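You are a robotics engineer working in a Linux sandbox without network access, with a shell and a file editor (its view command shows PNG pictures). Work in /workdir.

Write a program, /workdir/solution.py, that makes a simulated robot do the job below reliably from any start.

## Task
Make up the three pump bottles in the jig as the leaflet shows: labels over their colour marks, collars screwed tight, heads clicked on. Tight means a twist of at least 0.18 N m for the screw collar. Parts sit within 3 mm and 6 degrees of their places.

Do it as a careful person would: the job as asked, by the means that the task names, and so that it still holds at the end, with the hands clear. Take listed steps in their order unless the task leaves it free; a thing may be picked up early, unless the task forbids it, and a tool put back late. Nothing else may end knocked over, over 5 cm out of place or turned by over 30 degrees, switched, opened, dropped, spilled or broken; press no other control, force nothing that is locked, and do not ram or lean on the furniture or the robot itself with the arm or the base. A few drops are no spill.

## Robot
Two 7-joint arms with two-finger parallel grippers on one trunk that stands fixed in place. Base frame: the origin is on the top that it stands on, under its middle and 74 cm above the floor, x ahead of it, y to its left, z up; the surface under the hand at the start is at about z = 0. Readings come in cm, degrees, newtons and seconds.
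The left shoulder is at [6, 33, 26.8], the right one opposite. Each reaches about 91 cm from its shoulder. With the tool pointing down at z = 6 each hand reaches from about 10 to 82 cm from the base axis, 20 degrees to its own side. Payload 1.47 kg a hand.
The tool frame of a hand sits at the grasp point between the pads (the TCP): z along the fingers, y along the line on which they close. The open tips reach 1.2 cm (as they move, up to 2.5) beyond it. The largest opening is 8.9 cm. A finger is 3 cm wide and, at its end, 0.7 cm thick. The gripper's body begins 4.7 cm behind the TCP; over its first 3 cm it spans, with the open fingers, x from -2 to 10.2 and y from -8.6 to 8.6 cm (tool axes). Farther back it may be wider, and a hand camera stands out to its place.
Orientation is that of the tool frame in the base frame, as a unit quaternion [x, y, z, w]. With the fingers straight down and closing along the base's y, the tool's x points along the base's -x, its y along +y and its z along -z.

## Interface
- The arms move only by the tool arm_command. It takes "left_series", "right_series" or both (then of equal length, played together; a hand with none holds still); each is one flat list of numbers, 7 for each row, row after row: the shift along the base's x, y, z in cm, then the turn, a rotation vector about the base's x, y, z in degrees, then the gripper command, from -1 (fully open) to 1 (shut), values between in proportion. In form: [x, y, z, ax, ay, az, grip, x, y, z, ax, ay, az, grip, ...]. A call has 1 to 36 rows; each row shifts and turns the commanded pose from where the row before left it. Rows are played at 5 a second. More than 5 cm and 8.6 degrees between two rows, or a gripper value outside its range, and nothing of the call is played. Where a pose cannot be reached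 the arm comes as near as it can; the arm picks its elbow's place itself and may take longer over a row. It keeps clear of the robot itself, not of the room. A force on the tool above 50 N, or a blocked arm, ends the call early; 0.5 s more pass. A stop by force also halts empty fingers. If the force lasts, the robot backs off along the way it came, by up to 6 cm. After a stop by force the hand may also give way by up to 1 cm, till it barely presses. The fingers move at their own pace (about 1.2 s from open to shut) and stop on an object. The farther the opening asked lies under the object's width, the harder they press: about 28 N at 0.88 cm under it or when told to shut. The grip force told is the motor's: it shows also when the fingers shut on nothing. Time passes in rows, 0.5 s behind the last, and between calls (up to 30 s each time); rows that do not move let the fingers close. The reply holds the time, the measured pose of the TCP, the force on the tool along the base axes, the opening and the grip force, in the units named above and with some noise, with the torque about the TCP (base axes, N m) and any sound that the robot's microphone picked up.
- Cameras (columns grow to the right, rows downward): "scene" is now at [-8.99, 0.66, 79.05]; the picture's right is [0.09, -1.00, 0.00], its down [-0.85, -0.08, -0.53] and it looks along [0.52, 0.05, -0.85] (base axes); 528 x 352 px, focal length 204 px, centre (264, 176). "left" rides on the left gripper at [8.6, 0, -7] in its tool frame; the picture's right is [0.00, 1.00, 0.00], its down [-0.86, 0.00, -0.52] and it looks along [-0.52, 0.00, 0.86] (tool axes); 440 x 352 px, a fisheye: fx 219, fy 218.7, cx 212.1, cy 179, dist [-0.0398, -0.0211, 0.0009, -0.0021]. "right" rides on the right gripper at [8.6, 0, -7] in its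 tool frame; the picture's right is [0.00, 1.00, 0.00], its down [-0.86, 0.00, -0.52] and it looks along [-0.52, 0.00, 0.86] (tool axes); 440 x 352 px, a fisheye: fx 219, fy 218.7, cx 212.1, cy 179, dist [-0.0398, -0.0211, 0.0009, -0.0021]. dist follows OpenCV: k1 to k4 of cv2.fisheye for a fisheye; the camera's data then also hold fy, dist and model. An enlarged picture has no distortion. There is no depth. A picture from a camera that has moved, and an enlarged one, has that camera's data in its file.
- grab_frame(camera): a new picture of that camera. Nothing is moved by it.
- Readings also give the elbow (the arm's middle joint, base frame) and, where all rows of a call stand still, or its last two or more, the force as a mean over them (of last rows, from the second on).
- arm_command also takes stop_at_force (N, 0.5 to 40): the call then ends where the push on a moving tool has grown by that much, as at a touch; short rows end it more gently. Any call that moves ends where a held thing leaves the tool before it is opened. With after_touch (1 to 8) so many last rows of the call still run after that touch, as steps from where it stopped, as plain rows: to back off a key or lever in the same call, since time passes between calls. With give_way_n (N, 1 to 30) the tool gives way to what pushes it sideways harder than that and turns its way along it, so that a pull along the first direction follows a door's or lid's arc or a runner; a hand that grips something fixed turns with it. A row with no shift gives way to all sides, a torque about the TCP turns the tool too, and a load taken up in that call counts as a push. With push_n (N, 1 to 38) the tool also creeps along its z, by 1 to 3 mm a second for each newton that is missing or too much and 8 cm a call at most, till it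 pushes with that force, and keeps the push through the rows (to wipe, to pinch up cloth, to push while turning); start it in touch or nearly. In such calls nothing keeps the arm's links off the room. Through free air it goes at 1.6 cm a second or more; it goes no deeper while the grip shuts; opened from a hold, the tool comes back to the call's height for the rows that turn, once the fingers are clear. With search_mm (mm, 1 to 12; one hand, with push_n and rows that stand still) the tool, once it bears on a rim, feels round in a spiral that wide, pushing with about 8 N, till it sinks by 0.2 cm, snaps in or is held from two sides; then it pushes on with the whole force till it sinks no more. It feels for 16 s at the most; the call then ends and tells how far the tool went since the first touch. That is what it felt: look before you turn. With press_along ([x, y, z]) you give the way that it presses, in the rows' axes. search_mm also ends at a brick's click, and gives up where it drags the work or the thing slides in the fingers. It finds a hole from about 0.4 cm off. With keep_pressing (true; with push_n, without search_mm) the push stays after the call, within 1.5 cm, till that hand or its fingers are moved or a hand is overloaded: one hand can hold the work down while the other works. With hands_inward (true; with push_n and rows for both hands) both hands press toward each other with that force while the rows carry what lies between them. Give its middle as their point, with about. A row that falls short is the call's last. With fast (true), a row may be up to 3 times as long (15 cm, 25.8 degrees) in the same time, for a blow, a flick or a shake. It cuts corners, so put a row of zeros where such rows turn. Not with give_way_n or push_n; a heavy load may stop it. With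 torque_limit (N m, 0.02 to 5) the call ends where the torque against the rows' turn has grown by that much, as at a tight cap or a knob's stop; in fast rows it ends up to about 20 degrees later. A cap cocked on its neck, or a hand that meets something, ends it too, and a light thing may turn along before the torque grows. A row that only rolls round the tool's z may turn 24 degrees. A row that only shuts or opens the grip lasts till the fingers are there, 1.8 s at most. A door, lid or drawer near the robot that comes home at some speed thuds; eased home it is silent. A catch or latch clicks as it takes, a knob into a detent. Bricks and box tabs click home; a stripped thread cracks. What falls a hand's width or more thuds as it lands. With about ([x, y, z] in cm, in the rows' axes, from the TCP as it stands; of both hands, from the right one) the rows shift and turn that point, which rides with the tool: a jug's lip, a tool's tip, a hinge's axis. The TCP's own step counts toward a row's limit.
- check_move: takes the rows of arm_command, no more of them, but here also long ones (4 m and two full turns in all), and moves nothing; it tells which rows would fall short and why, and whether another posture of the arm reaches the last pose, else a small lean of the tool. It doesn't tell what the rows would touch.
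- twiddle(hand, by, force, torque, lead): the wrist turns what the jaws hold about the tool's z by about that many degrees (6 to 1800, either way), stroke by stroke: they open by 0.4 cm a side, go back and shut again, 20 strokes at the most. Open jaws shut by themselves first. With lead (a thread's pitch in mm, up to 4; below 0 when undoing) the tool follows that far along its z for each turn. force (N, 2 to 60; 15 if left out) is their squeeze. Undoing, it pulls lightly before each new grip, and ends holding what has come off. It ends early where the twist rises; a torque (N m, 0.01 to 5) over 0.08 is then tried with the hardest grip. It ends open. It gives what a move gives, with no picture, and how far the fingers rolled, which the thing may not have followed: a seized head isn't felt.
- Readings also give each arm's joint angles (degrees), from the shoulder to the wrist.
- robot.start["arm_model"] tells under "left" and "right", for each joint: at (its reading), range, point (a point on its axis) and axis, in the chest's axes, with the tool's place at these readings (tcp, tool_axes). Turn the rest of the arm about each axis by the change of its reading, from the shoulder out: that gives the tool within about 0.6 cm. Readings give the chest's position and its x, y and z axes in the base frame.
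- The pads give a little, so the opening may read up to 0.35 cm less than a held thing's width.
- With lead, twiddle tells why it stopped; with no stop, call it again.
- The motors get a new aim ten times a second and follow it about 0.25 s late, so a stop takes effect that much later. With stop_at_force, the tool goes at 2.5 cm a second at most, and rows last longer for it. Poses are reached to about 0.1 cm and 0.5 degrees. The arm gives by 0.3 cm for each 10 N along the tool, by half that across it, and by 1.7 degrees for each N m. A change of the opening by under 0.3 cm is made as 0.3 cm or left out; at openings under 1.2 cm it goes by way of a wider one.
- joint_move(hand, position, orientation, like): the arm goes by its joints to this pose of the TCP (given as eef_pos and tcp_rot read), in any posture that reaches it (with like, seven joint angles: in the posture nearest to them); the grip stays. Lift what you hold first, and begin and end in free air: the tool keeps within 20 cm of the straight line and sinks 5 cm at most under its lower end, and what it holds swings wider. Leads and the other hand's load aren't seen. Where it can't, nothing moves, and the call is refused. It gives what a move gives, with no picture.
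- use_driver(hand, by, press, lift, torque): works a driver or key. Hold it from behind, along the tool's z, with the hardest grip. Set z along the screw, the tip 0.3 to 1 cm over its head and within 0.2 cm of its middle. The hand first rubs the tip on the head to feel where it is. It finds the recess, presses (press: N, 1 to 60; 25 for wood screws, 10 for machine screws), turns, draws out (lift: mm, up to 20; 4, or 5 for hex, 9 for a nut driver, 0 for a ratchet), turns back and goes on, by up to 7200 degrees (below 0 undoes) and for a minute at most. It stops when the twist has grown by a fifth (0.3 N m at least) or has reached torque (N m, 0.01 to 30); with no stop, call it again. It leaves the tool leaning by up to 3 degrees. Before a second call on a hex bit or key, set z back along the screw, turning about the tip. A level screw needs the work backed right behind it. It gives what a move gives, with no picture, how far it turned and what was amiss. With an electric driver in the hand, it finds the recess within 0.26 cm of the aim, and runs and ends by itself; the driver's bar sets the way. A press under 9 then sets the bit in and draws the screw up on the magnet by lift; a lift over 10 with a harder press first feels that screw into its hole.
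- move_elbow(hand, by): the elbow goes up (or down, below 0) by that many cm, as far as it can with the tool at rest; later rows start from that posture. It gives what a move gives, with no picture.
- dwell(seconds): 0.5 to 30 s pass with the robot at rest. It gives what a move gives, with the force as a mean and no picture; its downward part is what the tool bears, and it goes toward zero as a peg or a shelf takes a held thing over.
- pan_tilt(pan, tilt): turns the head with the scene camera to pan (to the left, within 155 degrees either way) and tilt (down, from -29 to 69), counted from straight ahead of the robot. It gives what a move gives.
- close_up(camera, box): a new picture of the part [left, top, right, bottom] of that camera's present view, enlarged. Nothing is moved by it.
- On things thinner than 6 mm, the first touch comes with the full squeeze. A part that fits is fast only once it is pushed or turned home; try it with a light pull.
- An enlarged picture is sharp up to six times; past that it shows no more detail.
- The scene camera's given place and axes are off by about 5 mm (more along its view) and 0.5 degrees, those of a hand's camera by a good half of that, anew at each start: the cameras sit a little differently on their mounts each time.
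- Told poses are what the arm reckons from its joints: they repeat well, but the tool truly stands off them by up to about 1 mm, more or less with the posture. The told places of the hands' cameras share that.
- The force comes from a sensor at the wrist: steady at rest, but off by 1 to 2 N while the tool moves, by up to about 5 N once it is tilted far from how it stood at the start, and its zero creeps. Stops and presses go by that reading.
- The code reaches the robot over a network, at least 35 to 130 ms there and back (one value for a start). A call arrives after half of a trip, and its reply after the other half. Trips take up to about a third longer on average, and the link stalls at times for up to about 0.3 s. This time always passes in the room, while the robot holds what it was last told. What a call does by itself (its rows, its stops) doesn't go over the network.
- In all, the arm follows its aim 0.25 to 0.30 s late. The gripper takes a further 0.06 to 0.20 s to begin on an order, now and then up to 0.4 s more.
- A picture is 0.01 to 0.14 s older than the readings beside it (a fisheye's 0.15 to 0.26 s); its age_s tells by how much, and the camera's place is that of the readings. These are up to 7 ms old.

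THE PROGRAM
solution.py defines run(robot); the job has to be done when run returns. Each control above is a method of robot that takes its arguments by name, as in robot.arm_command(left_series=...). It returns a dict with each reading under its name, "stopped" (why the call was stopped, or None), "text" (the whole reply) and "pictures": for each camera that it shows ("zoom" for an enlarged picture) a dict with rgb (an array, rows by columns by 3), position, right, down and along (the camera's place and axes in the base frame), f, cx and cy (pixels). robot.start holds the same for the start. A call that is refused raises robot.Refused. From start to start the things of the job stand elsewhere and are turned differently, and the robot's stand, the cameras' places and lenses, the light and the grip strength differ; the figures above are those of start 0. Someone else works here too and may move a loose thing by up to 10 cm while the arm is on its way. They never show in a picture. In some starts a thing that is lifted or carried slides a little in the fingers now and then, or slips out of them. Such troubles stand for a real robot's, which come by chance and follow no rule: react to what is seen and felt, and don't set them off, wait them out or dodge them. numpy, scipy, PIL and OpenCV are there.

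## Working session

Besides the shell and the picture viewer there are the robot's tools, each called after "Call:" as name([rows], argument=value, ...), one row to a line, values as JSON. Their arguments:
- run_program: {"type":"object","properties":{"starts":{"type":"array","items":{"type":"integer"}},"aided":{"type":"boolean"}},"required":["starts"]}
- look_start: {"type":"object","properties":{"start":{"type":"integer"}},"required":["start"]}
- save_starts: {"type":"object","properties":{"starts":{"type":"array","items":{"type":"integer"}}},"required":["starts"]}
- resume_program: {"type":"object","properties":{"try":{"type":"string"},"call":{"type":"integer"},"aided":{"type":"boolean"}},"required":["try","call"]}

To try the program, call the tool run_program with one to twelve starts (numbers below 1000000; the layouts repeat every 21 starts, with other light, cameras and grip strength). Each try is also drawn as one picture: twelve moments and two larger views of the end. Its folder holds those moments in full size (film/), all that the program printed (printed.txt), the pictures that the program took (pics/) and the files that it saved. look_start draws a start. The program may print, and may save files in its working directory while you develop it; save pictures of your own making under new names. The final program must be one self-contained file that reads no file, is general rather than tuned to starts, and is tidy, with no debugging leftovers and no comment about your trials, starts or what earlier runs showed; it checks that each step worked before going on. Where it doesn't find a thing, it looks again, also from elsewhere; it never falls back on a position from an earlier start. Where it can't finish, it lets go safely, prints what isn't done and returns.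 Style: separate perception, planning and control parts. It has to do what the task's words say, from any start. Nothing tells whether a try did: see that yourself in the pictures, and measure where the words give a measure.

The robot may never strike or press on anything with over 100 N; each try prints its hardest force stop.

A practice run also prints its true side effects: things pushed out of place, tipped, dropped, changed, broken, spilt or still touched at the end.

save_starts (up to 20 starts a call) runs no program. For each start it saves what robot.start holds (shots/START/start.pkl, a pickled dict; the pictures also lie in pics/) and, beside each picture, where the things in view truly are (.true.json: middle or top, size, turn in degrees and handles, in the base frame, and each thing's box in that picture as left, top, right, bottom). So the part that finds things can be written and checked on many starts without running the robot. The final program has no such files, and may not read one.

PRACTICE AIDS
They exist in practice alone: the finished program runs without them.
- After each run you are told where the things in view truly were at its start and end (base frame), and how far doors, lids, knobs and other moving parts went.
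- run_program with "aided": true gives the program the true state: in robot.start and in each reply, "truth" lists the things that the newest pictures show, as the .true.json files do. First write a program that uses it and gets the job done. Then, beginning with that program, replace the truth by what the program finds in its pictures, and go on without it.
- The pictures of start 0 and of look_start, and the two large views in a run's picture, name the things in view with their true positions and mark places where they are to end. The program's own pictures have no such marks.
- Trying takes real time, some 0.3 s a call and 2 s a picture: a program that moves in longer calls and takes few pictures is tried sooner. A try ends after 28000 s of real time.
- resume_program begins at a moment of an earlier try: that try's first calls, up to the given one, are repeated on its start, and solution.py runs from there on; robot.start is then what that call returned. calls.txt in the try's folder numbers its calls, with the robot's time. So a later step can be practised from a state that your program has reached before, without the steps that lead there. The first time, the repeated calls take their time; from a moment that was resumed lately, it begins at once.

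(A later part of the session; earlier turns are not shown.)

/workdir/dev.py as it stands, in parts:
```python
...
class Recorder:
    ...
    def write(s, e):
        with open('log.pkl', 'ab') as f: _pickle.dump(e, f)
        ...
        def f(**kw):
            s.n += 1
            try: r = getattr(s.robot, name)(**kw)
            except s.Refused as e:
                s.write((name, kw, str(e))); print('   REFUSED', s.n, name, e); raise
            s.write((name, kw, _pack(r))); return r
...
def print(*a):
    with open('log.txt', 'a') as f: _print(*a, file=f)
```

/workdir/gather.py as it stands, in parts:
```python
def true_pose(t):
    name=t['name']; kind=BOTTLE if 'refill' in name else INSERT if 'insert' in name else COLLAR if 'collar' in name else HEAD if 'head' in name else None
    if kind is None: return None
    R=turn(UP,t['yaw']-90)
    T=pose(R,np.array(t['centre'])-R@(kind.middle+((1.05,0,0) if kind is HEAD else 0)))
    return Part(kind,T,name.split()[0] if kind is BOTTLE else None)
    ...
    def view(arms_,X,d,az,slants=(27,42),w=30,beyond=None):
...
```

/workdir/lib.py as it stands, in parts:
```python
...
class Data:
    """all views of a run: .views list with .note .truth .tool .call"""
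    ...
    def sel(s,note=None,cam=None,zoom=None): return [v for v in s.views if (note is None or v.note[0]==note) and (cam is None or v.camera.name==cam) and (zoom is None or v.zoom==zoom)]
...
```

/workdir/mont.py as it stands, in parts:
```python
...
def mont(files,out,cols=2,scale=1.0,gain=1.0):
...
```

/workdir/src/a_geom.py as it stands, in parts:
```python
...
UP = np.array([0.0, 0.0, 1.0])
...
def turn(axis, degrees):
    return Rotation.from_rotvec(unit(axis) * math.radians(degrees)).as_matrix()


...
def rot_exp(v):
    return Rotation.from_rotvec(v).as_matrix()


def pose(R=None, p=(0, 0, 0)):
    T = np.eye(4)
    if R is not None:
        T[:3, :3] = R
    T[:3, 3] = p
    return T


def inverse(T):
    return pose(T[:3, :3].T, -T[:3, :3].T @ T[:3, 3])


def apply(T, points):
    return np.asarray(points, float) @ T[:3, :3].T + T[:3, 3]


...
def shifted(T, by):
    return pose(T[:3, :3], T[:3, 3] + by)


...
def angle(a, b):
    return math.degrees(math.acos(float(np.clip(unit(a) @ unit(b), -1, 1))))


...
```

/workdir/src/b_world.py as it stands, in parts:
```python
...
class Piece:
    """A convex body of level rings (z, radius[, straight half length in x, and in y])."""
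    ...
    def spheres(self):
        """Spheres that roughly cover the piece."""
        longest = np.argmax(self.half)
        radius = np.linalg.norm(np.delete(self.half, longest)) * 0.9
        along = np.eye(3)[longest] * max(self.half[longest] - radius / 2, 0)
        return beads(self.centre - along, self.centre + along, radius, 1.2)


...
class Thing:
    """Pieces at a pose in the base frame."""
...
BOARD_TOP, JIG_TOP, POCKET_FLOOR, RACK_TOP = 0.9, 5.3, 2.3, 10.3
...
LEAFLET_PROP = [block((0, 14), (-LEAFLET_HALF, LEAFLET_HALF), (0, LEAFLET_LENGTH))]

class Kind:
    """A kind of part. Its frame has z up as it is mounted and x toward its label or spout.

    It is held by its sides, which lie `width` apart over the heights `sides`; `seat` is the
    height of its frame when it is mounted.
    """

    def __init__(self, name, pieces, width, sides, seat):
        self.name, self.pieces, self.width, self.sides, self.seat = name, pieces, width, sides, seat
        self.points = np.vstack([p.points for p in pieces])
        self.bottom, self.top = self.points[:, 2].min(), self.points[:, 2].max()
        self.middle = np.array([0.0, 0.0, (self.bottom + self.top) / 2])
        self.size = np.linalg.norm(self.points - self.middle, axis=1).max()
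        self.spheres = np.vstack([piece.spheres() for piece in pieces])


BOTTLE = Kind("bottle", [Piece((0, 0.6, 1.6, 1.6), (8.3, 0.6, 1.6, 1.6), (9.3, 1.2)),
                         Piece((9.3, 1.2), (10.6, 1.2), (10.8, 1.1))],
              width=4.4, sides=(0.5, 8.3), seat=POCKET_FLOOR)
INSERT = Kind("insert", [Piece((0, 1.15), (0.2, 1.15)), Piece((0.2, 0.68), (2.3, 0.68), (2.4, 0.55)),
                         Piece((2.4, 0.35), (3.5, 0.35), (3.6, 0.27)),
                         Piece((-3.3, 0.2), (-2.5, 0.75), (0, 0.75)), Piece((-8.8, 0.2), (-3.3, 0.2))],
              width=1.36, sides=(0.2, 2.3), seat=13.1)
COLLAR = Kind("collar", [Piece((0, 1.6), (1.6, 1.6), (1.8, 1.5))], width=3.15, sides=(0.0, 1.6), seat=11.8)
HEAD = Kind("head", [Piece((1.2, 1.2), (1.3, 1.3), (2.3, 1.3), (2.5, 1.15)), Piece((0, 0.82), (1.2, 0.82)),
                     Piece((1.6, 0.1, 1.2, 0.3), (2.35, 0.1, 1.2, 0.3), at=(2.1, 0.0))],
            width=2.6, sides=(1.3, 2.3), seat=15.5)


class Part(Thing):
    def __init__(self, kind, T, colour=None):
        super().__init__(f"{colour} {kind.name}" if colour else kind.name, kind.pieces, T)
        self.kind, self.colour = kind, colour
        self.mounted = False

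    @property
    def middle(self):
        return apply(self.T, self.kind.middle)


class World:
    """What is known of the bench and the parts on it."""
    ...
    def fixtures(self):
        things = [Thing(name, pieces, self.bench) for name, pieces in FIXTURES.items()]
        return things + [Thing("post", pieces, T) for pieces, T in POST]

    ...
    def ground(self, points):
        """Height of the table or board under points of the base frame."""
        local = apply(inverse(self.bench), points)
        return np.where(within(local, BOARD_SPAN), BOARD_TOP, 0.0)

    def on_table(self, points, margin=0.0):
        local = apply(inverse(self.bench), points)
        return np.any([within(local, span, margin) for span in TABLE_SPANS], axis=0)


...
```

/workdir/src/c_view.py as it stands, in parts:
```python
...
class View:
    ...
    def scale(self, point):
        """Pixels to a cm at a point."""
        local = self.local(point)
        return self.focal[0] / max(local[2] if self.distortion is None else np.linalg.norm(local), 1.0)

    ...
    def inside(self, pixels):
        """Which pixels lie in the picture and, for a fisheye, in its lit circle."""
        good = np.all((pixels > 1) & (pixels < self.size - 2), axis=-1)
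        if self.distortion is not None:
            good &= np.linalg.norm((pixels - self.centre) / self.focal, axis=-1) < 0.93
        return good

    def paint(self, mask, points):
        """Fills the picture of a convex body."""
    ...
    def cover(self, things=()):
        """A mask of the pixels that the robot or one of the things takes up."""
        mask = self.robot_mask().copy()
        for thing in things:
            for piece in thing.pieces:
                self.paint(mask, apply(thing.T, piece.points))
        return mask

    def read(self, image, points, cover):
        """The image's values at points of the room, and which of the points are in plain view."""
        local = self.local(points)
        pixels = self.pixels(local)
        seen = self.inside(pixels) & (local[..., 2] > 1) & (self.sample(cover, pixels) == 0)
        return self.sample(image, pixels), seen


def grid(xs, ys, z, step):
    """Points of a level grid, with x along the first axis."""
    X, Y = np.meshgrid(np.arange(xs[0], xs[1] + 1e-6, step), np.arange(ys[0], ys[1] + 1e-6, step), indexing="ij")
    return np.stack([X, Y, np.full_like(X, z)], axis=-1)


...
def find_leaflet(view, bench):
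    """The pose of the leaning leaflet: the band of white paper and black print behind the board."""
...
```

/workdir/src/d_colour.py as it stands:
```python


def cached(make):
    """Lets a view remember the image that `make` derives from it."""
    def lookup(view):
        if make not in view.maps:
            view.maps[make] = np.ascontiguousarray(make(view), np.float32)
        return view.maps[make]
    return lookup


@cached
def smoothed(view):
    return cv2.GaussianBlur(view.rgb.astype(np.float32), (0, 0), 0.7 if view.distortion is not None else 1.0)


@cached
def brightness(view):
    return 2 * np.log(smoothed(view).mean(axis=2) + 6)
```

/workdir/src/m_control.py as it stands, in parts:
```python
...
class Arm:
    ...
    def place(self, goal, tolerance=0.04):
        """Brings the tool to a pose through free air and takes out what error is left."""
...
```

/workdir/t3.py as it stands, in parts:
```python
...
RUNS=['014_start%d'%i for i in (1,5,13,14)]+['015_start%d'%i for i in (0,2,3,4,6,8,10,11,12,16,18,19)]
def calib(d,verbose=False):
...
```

```bash
cd /workdir && cat >> src/d_colour.py <<'E'


def balance(camera, views, bench):
    """Takes the lit parts of the jig's top as the camera's white."""
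    spots = np.concatenate([grid((x, x), (-13, 13), JIG_TOP, 0.5) for x in (-3.4, 3.4)])
    colours = np.concatenate([values[seen] for values, seen in
                              (view.read(smoothed(view), apply(bench, spots), view.cover()) for view in views)])
    light = colours.sum(axis=1)
    camera.white = np.median(colours[light >= np.median(light)], axis=0)
E
cat > t4.py <<'E'
from t3 import *
exec(open('gather.py').read().split('def run')[0])
def load(r):
    d=Data(r); calib(d)
    for h in ('left','right'): balance(d.cams.cameras[h],d.sel('jig',h,True),d.bench)
    balance(d.cams.cameras['scene'],d.sel('scene','scene',True),d.bench)
    d.parts=[]
    for t in d.truth:
        p=true_pose(t)
        if p: p.tilt=t['tilt']; p.true=t; d.parts.append(p)
    return d
if __name__=='__main__':
    S={}
    for r in RUNS:
        d=load(r); print(r,[d.cams.cameras[c].white.round() for c in ('left','right','scene')])
        W=World(d.bench)
        for v in d.sel('part')+d.sel('survey',zoom=False):
            N=(smoothed(v)+3)/(v.camera.white+3); allm=v.cover(d.parts+[t for t in W.fixtures() if t.name in('jig','rack','post','pegs')]); big=cv2.dilate(allm,np.ones((7,7),np.uint8))
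            def add(k,px):
                if len(px): S.setdefault(k+('' if v.zoom else '_s'),[]).append(px[np.random.randint(len(px),size=min(len(px),60))])
            for p in d.parts:
                if p.tilt or p.kind is INSERT and not v.zoom: continue
                m=np.zeros_like(allm)
                for pc in p.pieces[:3]: v.paint(m,apply(p.T,pc.points))
                m=cv2.erode(m,np.ones((7,7) if v.zoom else (3,3),np.uint8))&~v.cover([q for q in d.parts if q is not p]+[t for t in W.fixtures() if t.name in('jig','rack') and p.kind is not INSERT])
                add(p.colour or p.kind.name,N[m>0])
            for k,g in(('board',grid((-16.5,12.5),(-36.5,36.5),.9,.5)),('table',grid((-30,-18),(-40,50),0,.5)),('table',grid((-18,12),(38,55),0,.5))):
                val,seen=v.read(N,apply(d.bench,g),big); add(k,val[seen])
            val,seen=v.read(N,apply(d.bench,grid((5.5,8.5),(18.5,35.5),10.3,.3)),cv2.dilate(v.cover(d.parts),np.ones((5,5),np.uint8))); add('rack',val[seen])
    S={k:np.vstack(v) for k,v in S.items()}; pickle.dump(S,open('v/col.pkl','wb'))
    col=dict(pink=(180,0,255),green=(0,200,0),blue=(255,80,0),collar=(0,220,255),head=(0,0,0),insert=(200,200,0),board=(160,130,110),table=(120,170,210),rack=(0,80,160))
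    ims=[]
    for suf in ('','_s'):
      for mode in (0,1):
        im=np.full((520,760,3),255,np.uint8)
        for k in col:
            if k+suf not in S: continue
            L=np.log(S[k+suf]); a=L[:,0]-L[:,1]; b=L[:,2]-L[:,1]; l=np.log(S[k+suf].mean(1))
            if suf=='' and mode==0 or suf and mode==0: print(k+suf,len(a),'a',np.percentile(a,[5,50,95]),'b',np.percentile(b,[5,50,95]),'l',np.percentile(l,[5,50,95]))
            x,y=(a*200+380,260-b*180) if mode==0 else ((b-a)*160+380,100-l*150)
            for u,w in list(zip(x,y))[::max(1,len(x)//2500)]: cv2.circle(im,(int(u),int(w)),1,col[k],-1)
        ims.append(im)
    mont(ims,'v/a.png',2)
E
python3 t4.py
```

```text
014_start1 [array([109., 103.,  84.], dtype=float32), array([132., 126., 109.], dtype=float32), array([140., 140., 123.], dtype=float32)]
014_start5 [array([160., 146., 113.], dtype=float32), array([179., 169., 140.], dtype=float32), array([162., 157., 127.], dtype=float32)]
014_start13 [array([177., 168., 142.], dtype=float32), array([191., 179., 149.], dtype=float32), array([183., 179., 153.], dtype=float32)]
014_start14 [array([161., 153., 131.], dtype=float32), array([139., 134., 113.], dtype=float32), array([161., 156., 129.], dtype=float32)]
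015_start0 [array([140., 136., 114.], dtype=float32), array([80., 76., 61.], dtype=float32), array([110., 104.,  83.], dtype=float32)]
015_start2 [array([145., 136., 110.], dtype=float32), array([176., 167., 139.], dtype=float32), array([167., 157., 126.], dtype=float32)]
015_start3 [array([163., 151., 124.], dtype=float32), array([160., 141., 112.], dtype=float32), array([153., 145., 120.], dtype=float32)]
015_start4 [array([142., 133., 112.], dtype=float32), array([140., 131., 112.], dtype=float32), array([177., 171., 148.], dtype=float32)]
015_start6 [array([162., 153., 135.], dtype=float32), array([119., 112.,  92.], dtype=float32), array([112., 107.,  89.], dtype=float32)]
015_start8 [array([120., 115.,  97.], dtype=float32), array([146., 138., 118.], dtype=float32), array([146., 136., 113.], dtype=float32)]
015_start10 [array([172., 166., 141.], dtype=float32), array([108., 103.,  83.], dtype=float32), array([126., 123.,  99.], dtype=float32)]
015_start11 [array([146., 140., 115.], dtype=float32), array([124., 117.,  94.], dtype=float32), array([145., 139., 110.], dtype=float32)]
015_start12 [array([159., 153., 133.], dtype=float32), array([168., 157., 133.], dtype=float32), array([138., 133., 114.], dtype=float32)]
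015_start16 [array([148., 143., 125.], dtype=float32), array([148., 143., 122.], dtype=float32), array([152., 145., 121.], dtype=float32)]
015_start18 [array([138., 140., 122.], dtype=float32), array([93., 94., 78.], dtype=float32), array([121., 122., 106.], dtype=float32)]
015_start19 [array([148., 140., 118.], dtype=float32), array([148., 140., 117.], dtype=float32), array([139., 132., 111.], dtype=float32)]
pink 2220 a [0.12 0.71 0.85] b [-0.01  0.25  0.34] l [-1.73 -0.86 -0.3 ]
green 1679 a [-0.6  -0.46  0.04] b [-0.71 -0.51 -0.05] l [-1.83 -1.14 -0.46]
blue 2664 a [-0.66 -0.47 -0.05] b [0.14 0.55 0.69] l [-1.87 -0.97 -0.23]
collar 6394 a [0.05 0.19 0.23] b [-0.73 -0.57 -0.1 ] l [-2.86 -0.57  0.  ]
head 7235 a [-0.14 -0.04  0.03] b [-0.06  0.07  0.17] l [-2.13 -1.5  -0.64]
insert 5069 a [-0.02  0.    0.07] b [-0.1   0.02  0.08] l [-0.73 -0.14  0.24]
board 17991 a [-0.15 -0.13 -0.1 ] b [0.07 0.15 0.21] l [-1.21 -0.55 -0.14]
table 8300 a [0.05 0.07 0.09] b [-0.19 -0.1  -0.05] l [-0.76 -0.22  0.12]
rack 2595 a [0.14 0.2  0.25] b [-0.43 -0.28 -0.14] l [-1.   -0.38 -0.09]
pink_s 3300 a [0.2  0.68 0.81] b [-0.    0.23  0.32] l [-1.65 -0.91 -0.38]
green_s 2340 a [-0.6  -0.45 -0.01] b [-0.68 -0.48  0.19] l [-3.25 -1.29 -0.56]
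blue_s 4009 a [-0.65 -0.43 -0.  ] b [0.08 0.55 0.71] l [-3.73 -1.04 -0.35]
collar_s 8916 a [0.07 0.17 0.3 ] b [-0.87 -0.5  -0.13] l [-2.36 -0.75 -0.14]
head_s 9978 a [-0.13 -0.05  0.06] b [-0.12  0.06  0.17] l [-2.51 -1.57 -0.8 ]
board_s 5760 a [-0.15 -0.13 -0.09] b [0.08 0.15 0.21] l [-1.13 -0.59 -0.2 ]
table_s 10138 a [0.04 0.06 0.09] b [-0.17 -0.09 -0.02] l [-0.71 -0.14  0.22]
rack_s 2886 a [0.15 0.2  0.25] b [-0.41 -0.3  -0.18] l [-0.94 -0.49 -0.15]
```

View /workdir/v/a.png

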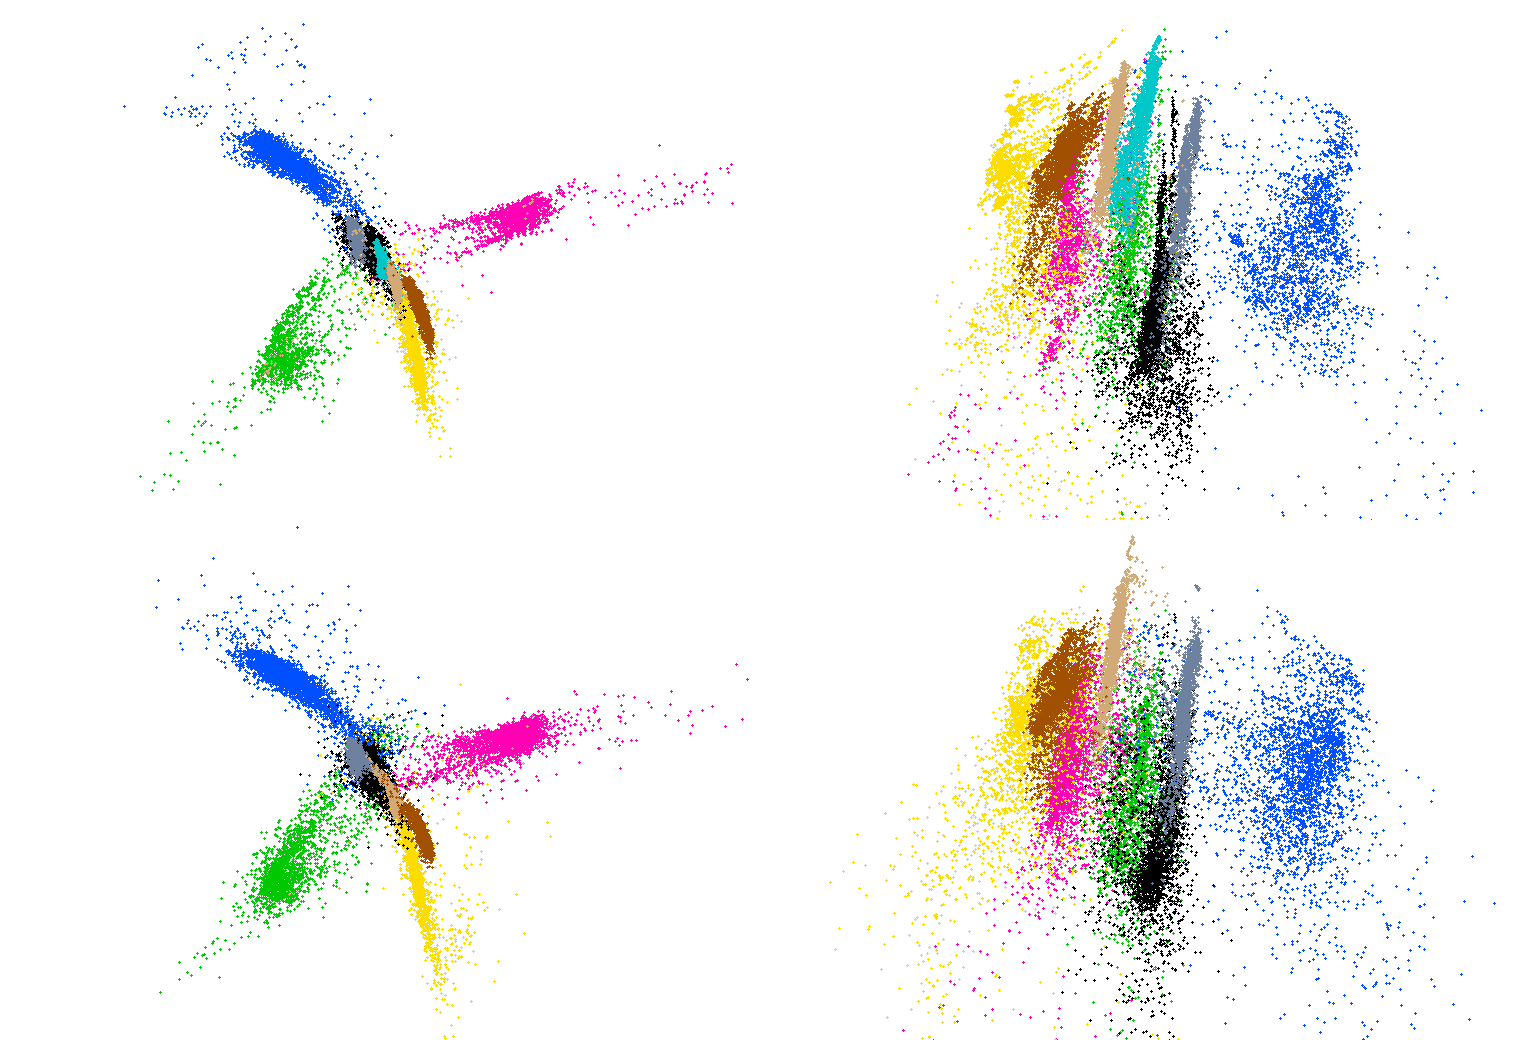

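```bash
cd /workdir && cat >> src/d_colour.py <<'E'


def ramp(values, low, high):
    return np.clip((values - low) / (high - low), 0, 1)


@cached
def tones(view):
    """Log ratios of red and of blue to green, and log lightness, all against white."""
    rgb = (smoothed(view) + 3) / (view.camera.white + 3)
    return [np.log(rgb[..., 0] / rgb[..., 1]), np.log(rgb[..., 2] / rgb[..., 1]), np.log(rgb.mean(axis=2))]


@cached
def pinkness(view):
    red, blue, _ = tones(view)
    return ramp(red + 0.5 * blue, 0.18, 0.5)


@cached
def greenness(view):
    red, blue, _ = tones(view)
    return ramp(-red - blue, 0.25, 0.65) * ramp(-red, 0.05, 0.25)


@cached
def blueness(view):
    red, blue, _ = tones(view)
    return ramp(blue - red, 0.4, 0.75) * ramp(blue, 0.1, 0.25)


@cached
def yellowness(view):
    red, blue, _ = tones(view)
    return ramp(-red - blue, 0.1, 0.28) * ramp(red, -0.05, 0.05)


@cached
def blackness(view):
    """Black plastic is dark, or a plain grey where a lamp glints on it."""
    red, blue, light = tones(view)
    red, blue = (cv2.GaussianBlur(tone, (0, 0), 1.0) for tone in (red, blue))
    plain = ramp(np.hypot(red + 0.03, 0.5 * (blue - 0.08)), 0.09, 0.04)
    unsaturated = ramp(np.hypot(red + 0.03, blue - 0.08), 0.4, 0.25)
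    return np.minimum(0.8 * ramp(-light, 0.8, 1.6) + 0.45 * plain, 1) * unsaturated


@cached
def whiteness(view):
    red, blue, light = tones(view)
    return ramp(np.hypot(red, blue - 0.01), 0.13, 0.06) * ramp(light, -1.4, -0.8) * (0.75 + 0.25 * ramp(light, -0.6, 0.3))


EVIDENCE = {"pink bottle": pinkness, "green bottle": greenness, "blue bottle": blueness,
            "collar": yellowness, "head": blackness, "insert": whiteness}
E
python3 - <<'E'
s=open('src/b_world.py').read()
i=s.index('class Kind:'); j=s.index('class Part(')
s=s[:i]+'''class Kind:
    """A kind of part. Its frame has z up as it is mounted and x toward its label or spout.

    It is held by its sides, which lie `width` apart over the heights `sides`; `seat` is the height
    of its frame when it is mounted. `rims` are the edges of flat faces and holes: the ring, the way
    it faces along z, and whether it is brighter inside. `rests` are the ways in which it can lie,
    each with the turn about the vertical after which it looks the same.
    """

    def __init__(self, name, pieces, rims, rests, width, sides, seat):
        self.name, self.pieces, self.outlined, self.rims, self.rests = name, pieces, pieces, rims, rests
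        self.width, self.sides, self.seat = width, sides, seat
        self.points = np.vstack([p.points for p in pieces])
        self.bottom, self.top = self.points[:, 2].min(), self.points[:, 2].max()
        self.middle = np.array([0.0, 0.0, (self.bottom + self.top) / 2])
        self.size = np.linalg.norm(self.points - self.middle, axis=1).max()
        self.spheres = np.vstack([piece.spheres() for piece in pieces])


def tipped(degrees):
    return turn((1, 0, 0), degrees)


BOTTLE = Kind("bottle",
              [Piece((0, 0.6, 1.6, 1.6), (8.3, 0.6, 1.6, 1.6), (9.3, 1.2)), Piece((9.3, 1.2), (10.6, 1.2), (10.8, 1.1))],
              rims=[(Piece((10.8, 0.85)), 1, -1)], rests=[(tipped(0), 90), (tipped(90), 360)],
              width=4.4, sides=(0.5, 8.3), seat=POCKET_FLOOR)
INSERT = Kind("insert",
              [Piece((0, 1.15), (0.2, 1.15)), Piece((0.2, 0.68), (2.3, 0.68), (2.4, 0.55)),
               Piece((2.4, 0.35), (3.5, 0.35), (3.6, 0.27)), Piece((-3.3, 0.2), (-2.5, 0.75), (0, 0.75)),
               Piece((-8.8, 0.2), (-3.3, 0.2))],
              rims=[(Piece((3.6, 0.27)), 1, 1)], rests=[(tipped(84), 360)],
              width=1.36, sides=(0.2, 2.3), seat=13.1)
COLLAR = Kind("collar", [Piece((0, 1.6), (1.6, 1.6), (1.8, 1.5))],
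              rims=[(Piece((1.8, 0.73)), 1, -1), (Piece((0, 1.35)), -1, -1)],
              rests=[(tipped(0), 0), (tipped(180), 0), (tipped(25), 360), (tipped(90), 360)],
              width=3.15, sides=(0.0, 1.6), seat=11.8)
HEAD = Kind("head",
            [Piece((1.2, 1.2), (1.3, 1.3), (2.3, 1.3), (2.5, 1.15)), Piece((0, 0.82), (1.2, 0.82)),
             Piece((1.6, 0.1, 1.2, 0.3), (2.35, 0.1, 1.2, 0.3), at=(2.1, 0.0))],
            rims=[], rests=[(tipped(degrees), 360) for degrees in (0, 180, 80, -80)],
            width=2.6, sides=(1.3, 2.3), seat=15.5)


'''+s[j:]
s=s.replace('''    def on_table(self''','''    def laid(self, kind, R, place):
        """The pose of a part that is turned by R and rests with its middle over a place."""
        T = pose(R, np.append(place[:2], 0) - R @ kind.middle)
        points = apply(T, kind.points)
        return shifted(T, (self.ground(points) - points[:, 2]).max() * UP)

    def on_table(self''')
open('src/b_world.py','w').write(s)
E
cat > src/f_find.py <<'E'


def hiders(view, point, things):
    """Those of the things that can come between a camera and something at a point."""
    def before(thing, piece):
        local, eye = (apply(inverse(thing.T), p) - piece.centre for p in (point, view.eye))
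        nearest = np.clip(local, -piece.half, piece.half)
        return (eye - nearest) @ (local - nearest) < 0

    return [thing for thing in things if any(before(thing, piece) for piece in thing.pieces)]


def blockers(world, but=None):
    """The things that stand up from the table, save one."""
    things = [t for t in world.fixtures() if t.name in ("jig", "rack", "post")]
    return things + [part for part in world.parts if part is not but]


def sightings(world, views, name, kind):
    """Places on the table where most views show the colour of a kind of part, the likeliest first."""
    step = 0.4
    places = apply(world.bench, grid((-36, 32), (-60, 59), 0, step))
    places[..., 2] = world.ground(places) + min(kind.width / 2, 1.2)
    things = blockers(world) + [Thing("leaflet", LEAFLET_PROP, shifted(world.leaflet, (-1, 0, 0)))]
    votes, weights = 0, 0.02
    for view in views:
        values, seen = view.read(EVIDENCE[name](view), places, view.cover(things))
        weight = seen * 30 / np.maximum(np.linalg.norm(places - view.eye, axis=-1), 30)
        votes, weights = votes + weight * values, weights + weight
    votes = (votes / weights * world.on_table(places, 0.5)).astype(np.float32)
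    size = min(kind.width / 3, 1.2) / step
    blobs = cv2.GaussianBlur(votes, (0, 0), size)
    if kind is not BOTTLE:
        blobs -= cv2.GaussianBlur(votes, (0, 0), 3.5 * size)
    peaks = np.argwhere((blobs >= cv2.dilate(blobs, np.ones((13, 13), np.uint8))) & (blobs > 0.12))
    return sorted(((float(blobs[i, j]), places[i, j]) for i, j in peaks), key=lambda s: -s[0])


def best_views(views, point, things, count):
    """The sharpest of the views in which a point is in plain sight, with what covers each."""
    usable = []
    for view in sorted(views, key=lambda v: -v.scale(point)):
        cover = view.cover(hiders(view, point, things))
        if view.read(cover, point[None], cover)[1][0] and len(usable) < count:
            usable.append((view, cover))
    return [view for view, _ in usable], [cover for _, cover in usable]


RESTING = (1.5, 1.5, 0.05, 0.2, 0.2, 25)
ANYHOW = (1.0, 1.0, 0.6, 15, 15, 15)


def search_pose(world, part, place, views):
    """The best fit of a part that lies anyhow near a place, or None if no view shows that place."""
    kind, evidence = part.kind, EVIDENCE[part.name]
    views, covers = best_views(views, place + 0.5 * UP, blockers(world, part), 4)
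    if not views:
        return None
    step = 15 if kind in (BOTTLE, INSERT) else 30
    guesses = [world.laid(kind, turn(UP, yaw) @ R, place) for R, period in kind.rests for yaw in range(0, period or 1, step)]
    reach = 0.5 + kind.size / 5
    fits = [Fit(kind, T, views[:3], evidence, RESTING, (reach, reach / 2), covers[:3]) for T in guesses]
    fits = [Fit(kind, world.laid(kind, fit.T[:3, :3], apply(fit.T, kind.middle)), views, evidence, RESTING,
                (0.6, 0.3, 0.2), covers) for fit in sorted(fits, key=lambda f: -f.score)[:6]]
    return settle_pose(world, part, max(fits, key=lambda f: f.score).T, views, covers)


def settle_pose(world, part, T, views, covers):
    """A close fit near a pose: flat on the table or board, unless a tilted one is clearly better."""
    kind, evidence = part.kind, EVIDENCE[part.name]
    free = Fit(kind, T, views, evidence, ANYHOW, (0.5, 0.3, 0.2, 0.12), covers)
    R = free.T[:3, :3]
    axis = np.argmax(np.abs(R[2])) if kind is BOTTLE else 2
    up = R[:, axis] * np.sign(R[2, axis])
    if angle(up, UP) > 14:
        return free
    R = rot_exp(np.cross(up, UP) * math.radians(angle(up, UP)) / max(math.sin(math.radians(angle(up, UP))), 1e-9)) @ R
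    flat = Fit(kind, world.laid(kind, R, apply(free.T, kind.middle)), views, evidence, RESTING, (0.3, 0.2, 0.12), covers)
    return free if angle(up, UP) > 3 and free.score > flat.score + 0.08 else flat
E
cat > t5.py <<'E'
from t4 import *
def ptrue(d,name,X):
    c=[p for p in d.parts if p.name==name]; p=min(c,key=lambda p:np.linalg.norm(np.array(p.true['centre'])[:2]-X[:2])); return p,np.linalg.norm(np.array(p.true['centre'])[:2]-X[:2])
def world_of(d):
    W=World(d.bench); W.leaflet=find_leaflet(d.sel('scene','scene',False)[0],d.bench); return W
if __name__=='__main__':
  for r in RUNS:
    d=load(r); W=world_of(d); V=d.sel('jig',zoom=False)+d.sel('survey',zoom=False); out=r[9:]+': '
    for name,kind in (('pink bottle',BOTTLE),('green bottle',BOTTLE),('blue bottle',BOTTLE),('collar',COLLAR),('head',HEAD)):
        S=sightings(W,V,name,kind); out+=name[0]+'['
        for s,X in S[:6]:
            p,e=ptrue(d,name,X); out+='%.2f%s '%(s,'*' if e>kind.size else '')
        out+='] '
        for p in d.parts:
            if p.name==name: W.parts.append(p)
    print(out)
E
time python3 t5.py
```

```text
1: p[0.87 ] g[0.83 ] b[0.75 ] c[0.64 0.64 0.58 0.34* 0.20* ] h[0.60 0.52 0.50 0.40* 0.39* 0.31* ] 
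5: p[0.80 ] g[0.82 ] b[0.80 ] c[0.64 0.60 0.58 0.23* 0.21* 0.21* ] h[0.56 0.54 0.54 0.42* 0.36* 0.34* ] 
13: p[0.91 0.83 ] g[0.89 0.39* ] b[0.78 ] c[0.59 0.58 0.54 0.30* 0.14* ] h[0.60 0.59 0.47 0.38* 0.37* 0.36* ] 
14: p[0.92 ] g[0.84 0.83 ] b[0.88 0.88 ] c[0.58 0.57 0.54 0.34* 0.18* ] h[0.61 0.59 0.49 0.34* 0.33* 0.32* ] 
0: p[0.75 ] g[0.83 0.29* ] b[0.92 ] c[0.58 0.58 0.58 0.22* 0.17* ] h[0.50 0.49 0.47 0.45* 0.36* 0.32* ] 
2: p[0.95 ] g[0.85 ] b[0.84 0.31* ] c[0.60 0.60 0.59 0.29* 0.21* ] h[0.59 0.57 0.54 0.44* 0.35* 0.34* ] 
3: p[0.93 ] g[0.96 ] b[0.88 ] c[0.63 0.59 0.59 0.24* 0.24* 0.20* ] h[0.60 0.53 0.53 0.52* 0.46* 0.41* ] 
4: p[0.89 ] g[0.92 ] b[0.92 ] c[0.65 0.65 0.56 0.33* 0.27* 0.13* ] h[0.60 0.58 0.46* 0.39 0.37* 0.36* ] 
6: p[0.93 ] g[0.89 ] b[0.87 ] c[0.59 0.56 0.51 ] h[0.50 0.44 0.42* 0.40 0.38* 0.35* ] 
8: p[0.64 ] g[0.74 ] b[0.70 ] c[0.62 0.60 0.58 0.32* ] h[0.55 0.55 0.48 0.42* 0.39* 0.39* ] 
10: p[0.74 0.35* ] g[0.90 ] b[0.87 0.35* ] c[0.64 0.57 0.57 ] h[0.49 0.46* 0.46 0.44 0.38* 0.31* ] 
11: p[0.88 ] g[0.68 ] b[0.91 ] c[0.62 0.59 0.57 ] h[0.55 0.50 0.49 0.43* 0.31* 0.30* ] 
12: p[0.94 ] g[0.78 ] b[0.88 ] c[0.65 0.54 0.51 0.20* 0.17* ] h[0.59 0.59 0.56 0.52* 0.39* 0.36* ] 
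16: p[0.70 ] g[0.83 0.74 ] b[0.79 ] c[0.63 0.58 0.56 0.28* 0.16* ] h[0.57 0.54 0.52 0.48* 0.44* 0.38* ] 
18: p[0.95 ] g[0.84 ] b[0.93 ] c[0.60 0.57 0.54 0.14* ] h[0.58 0.51 0.51 0.34* 0.30* 0.29* ] 
19: p[0.93 ] g[0.93 ] b[0.82 ] c[0.59 0.58 0.43 0.32* 0.28* 0.24* ] h[0.60 0.53 0.45* 0.43 0.40* 0.39* ] 
real	0m49.560s
user	0m49.192s
sys	0m0.190s
```

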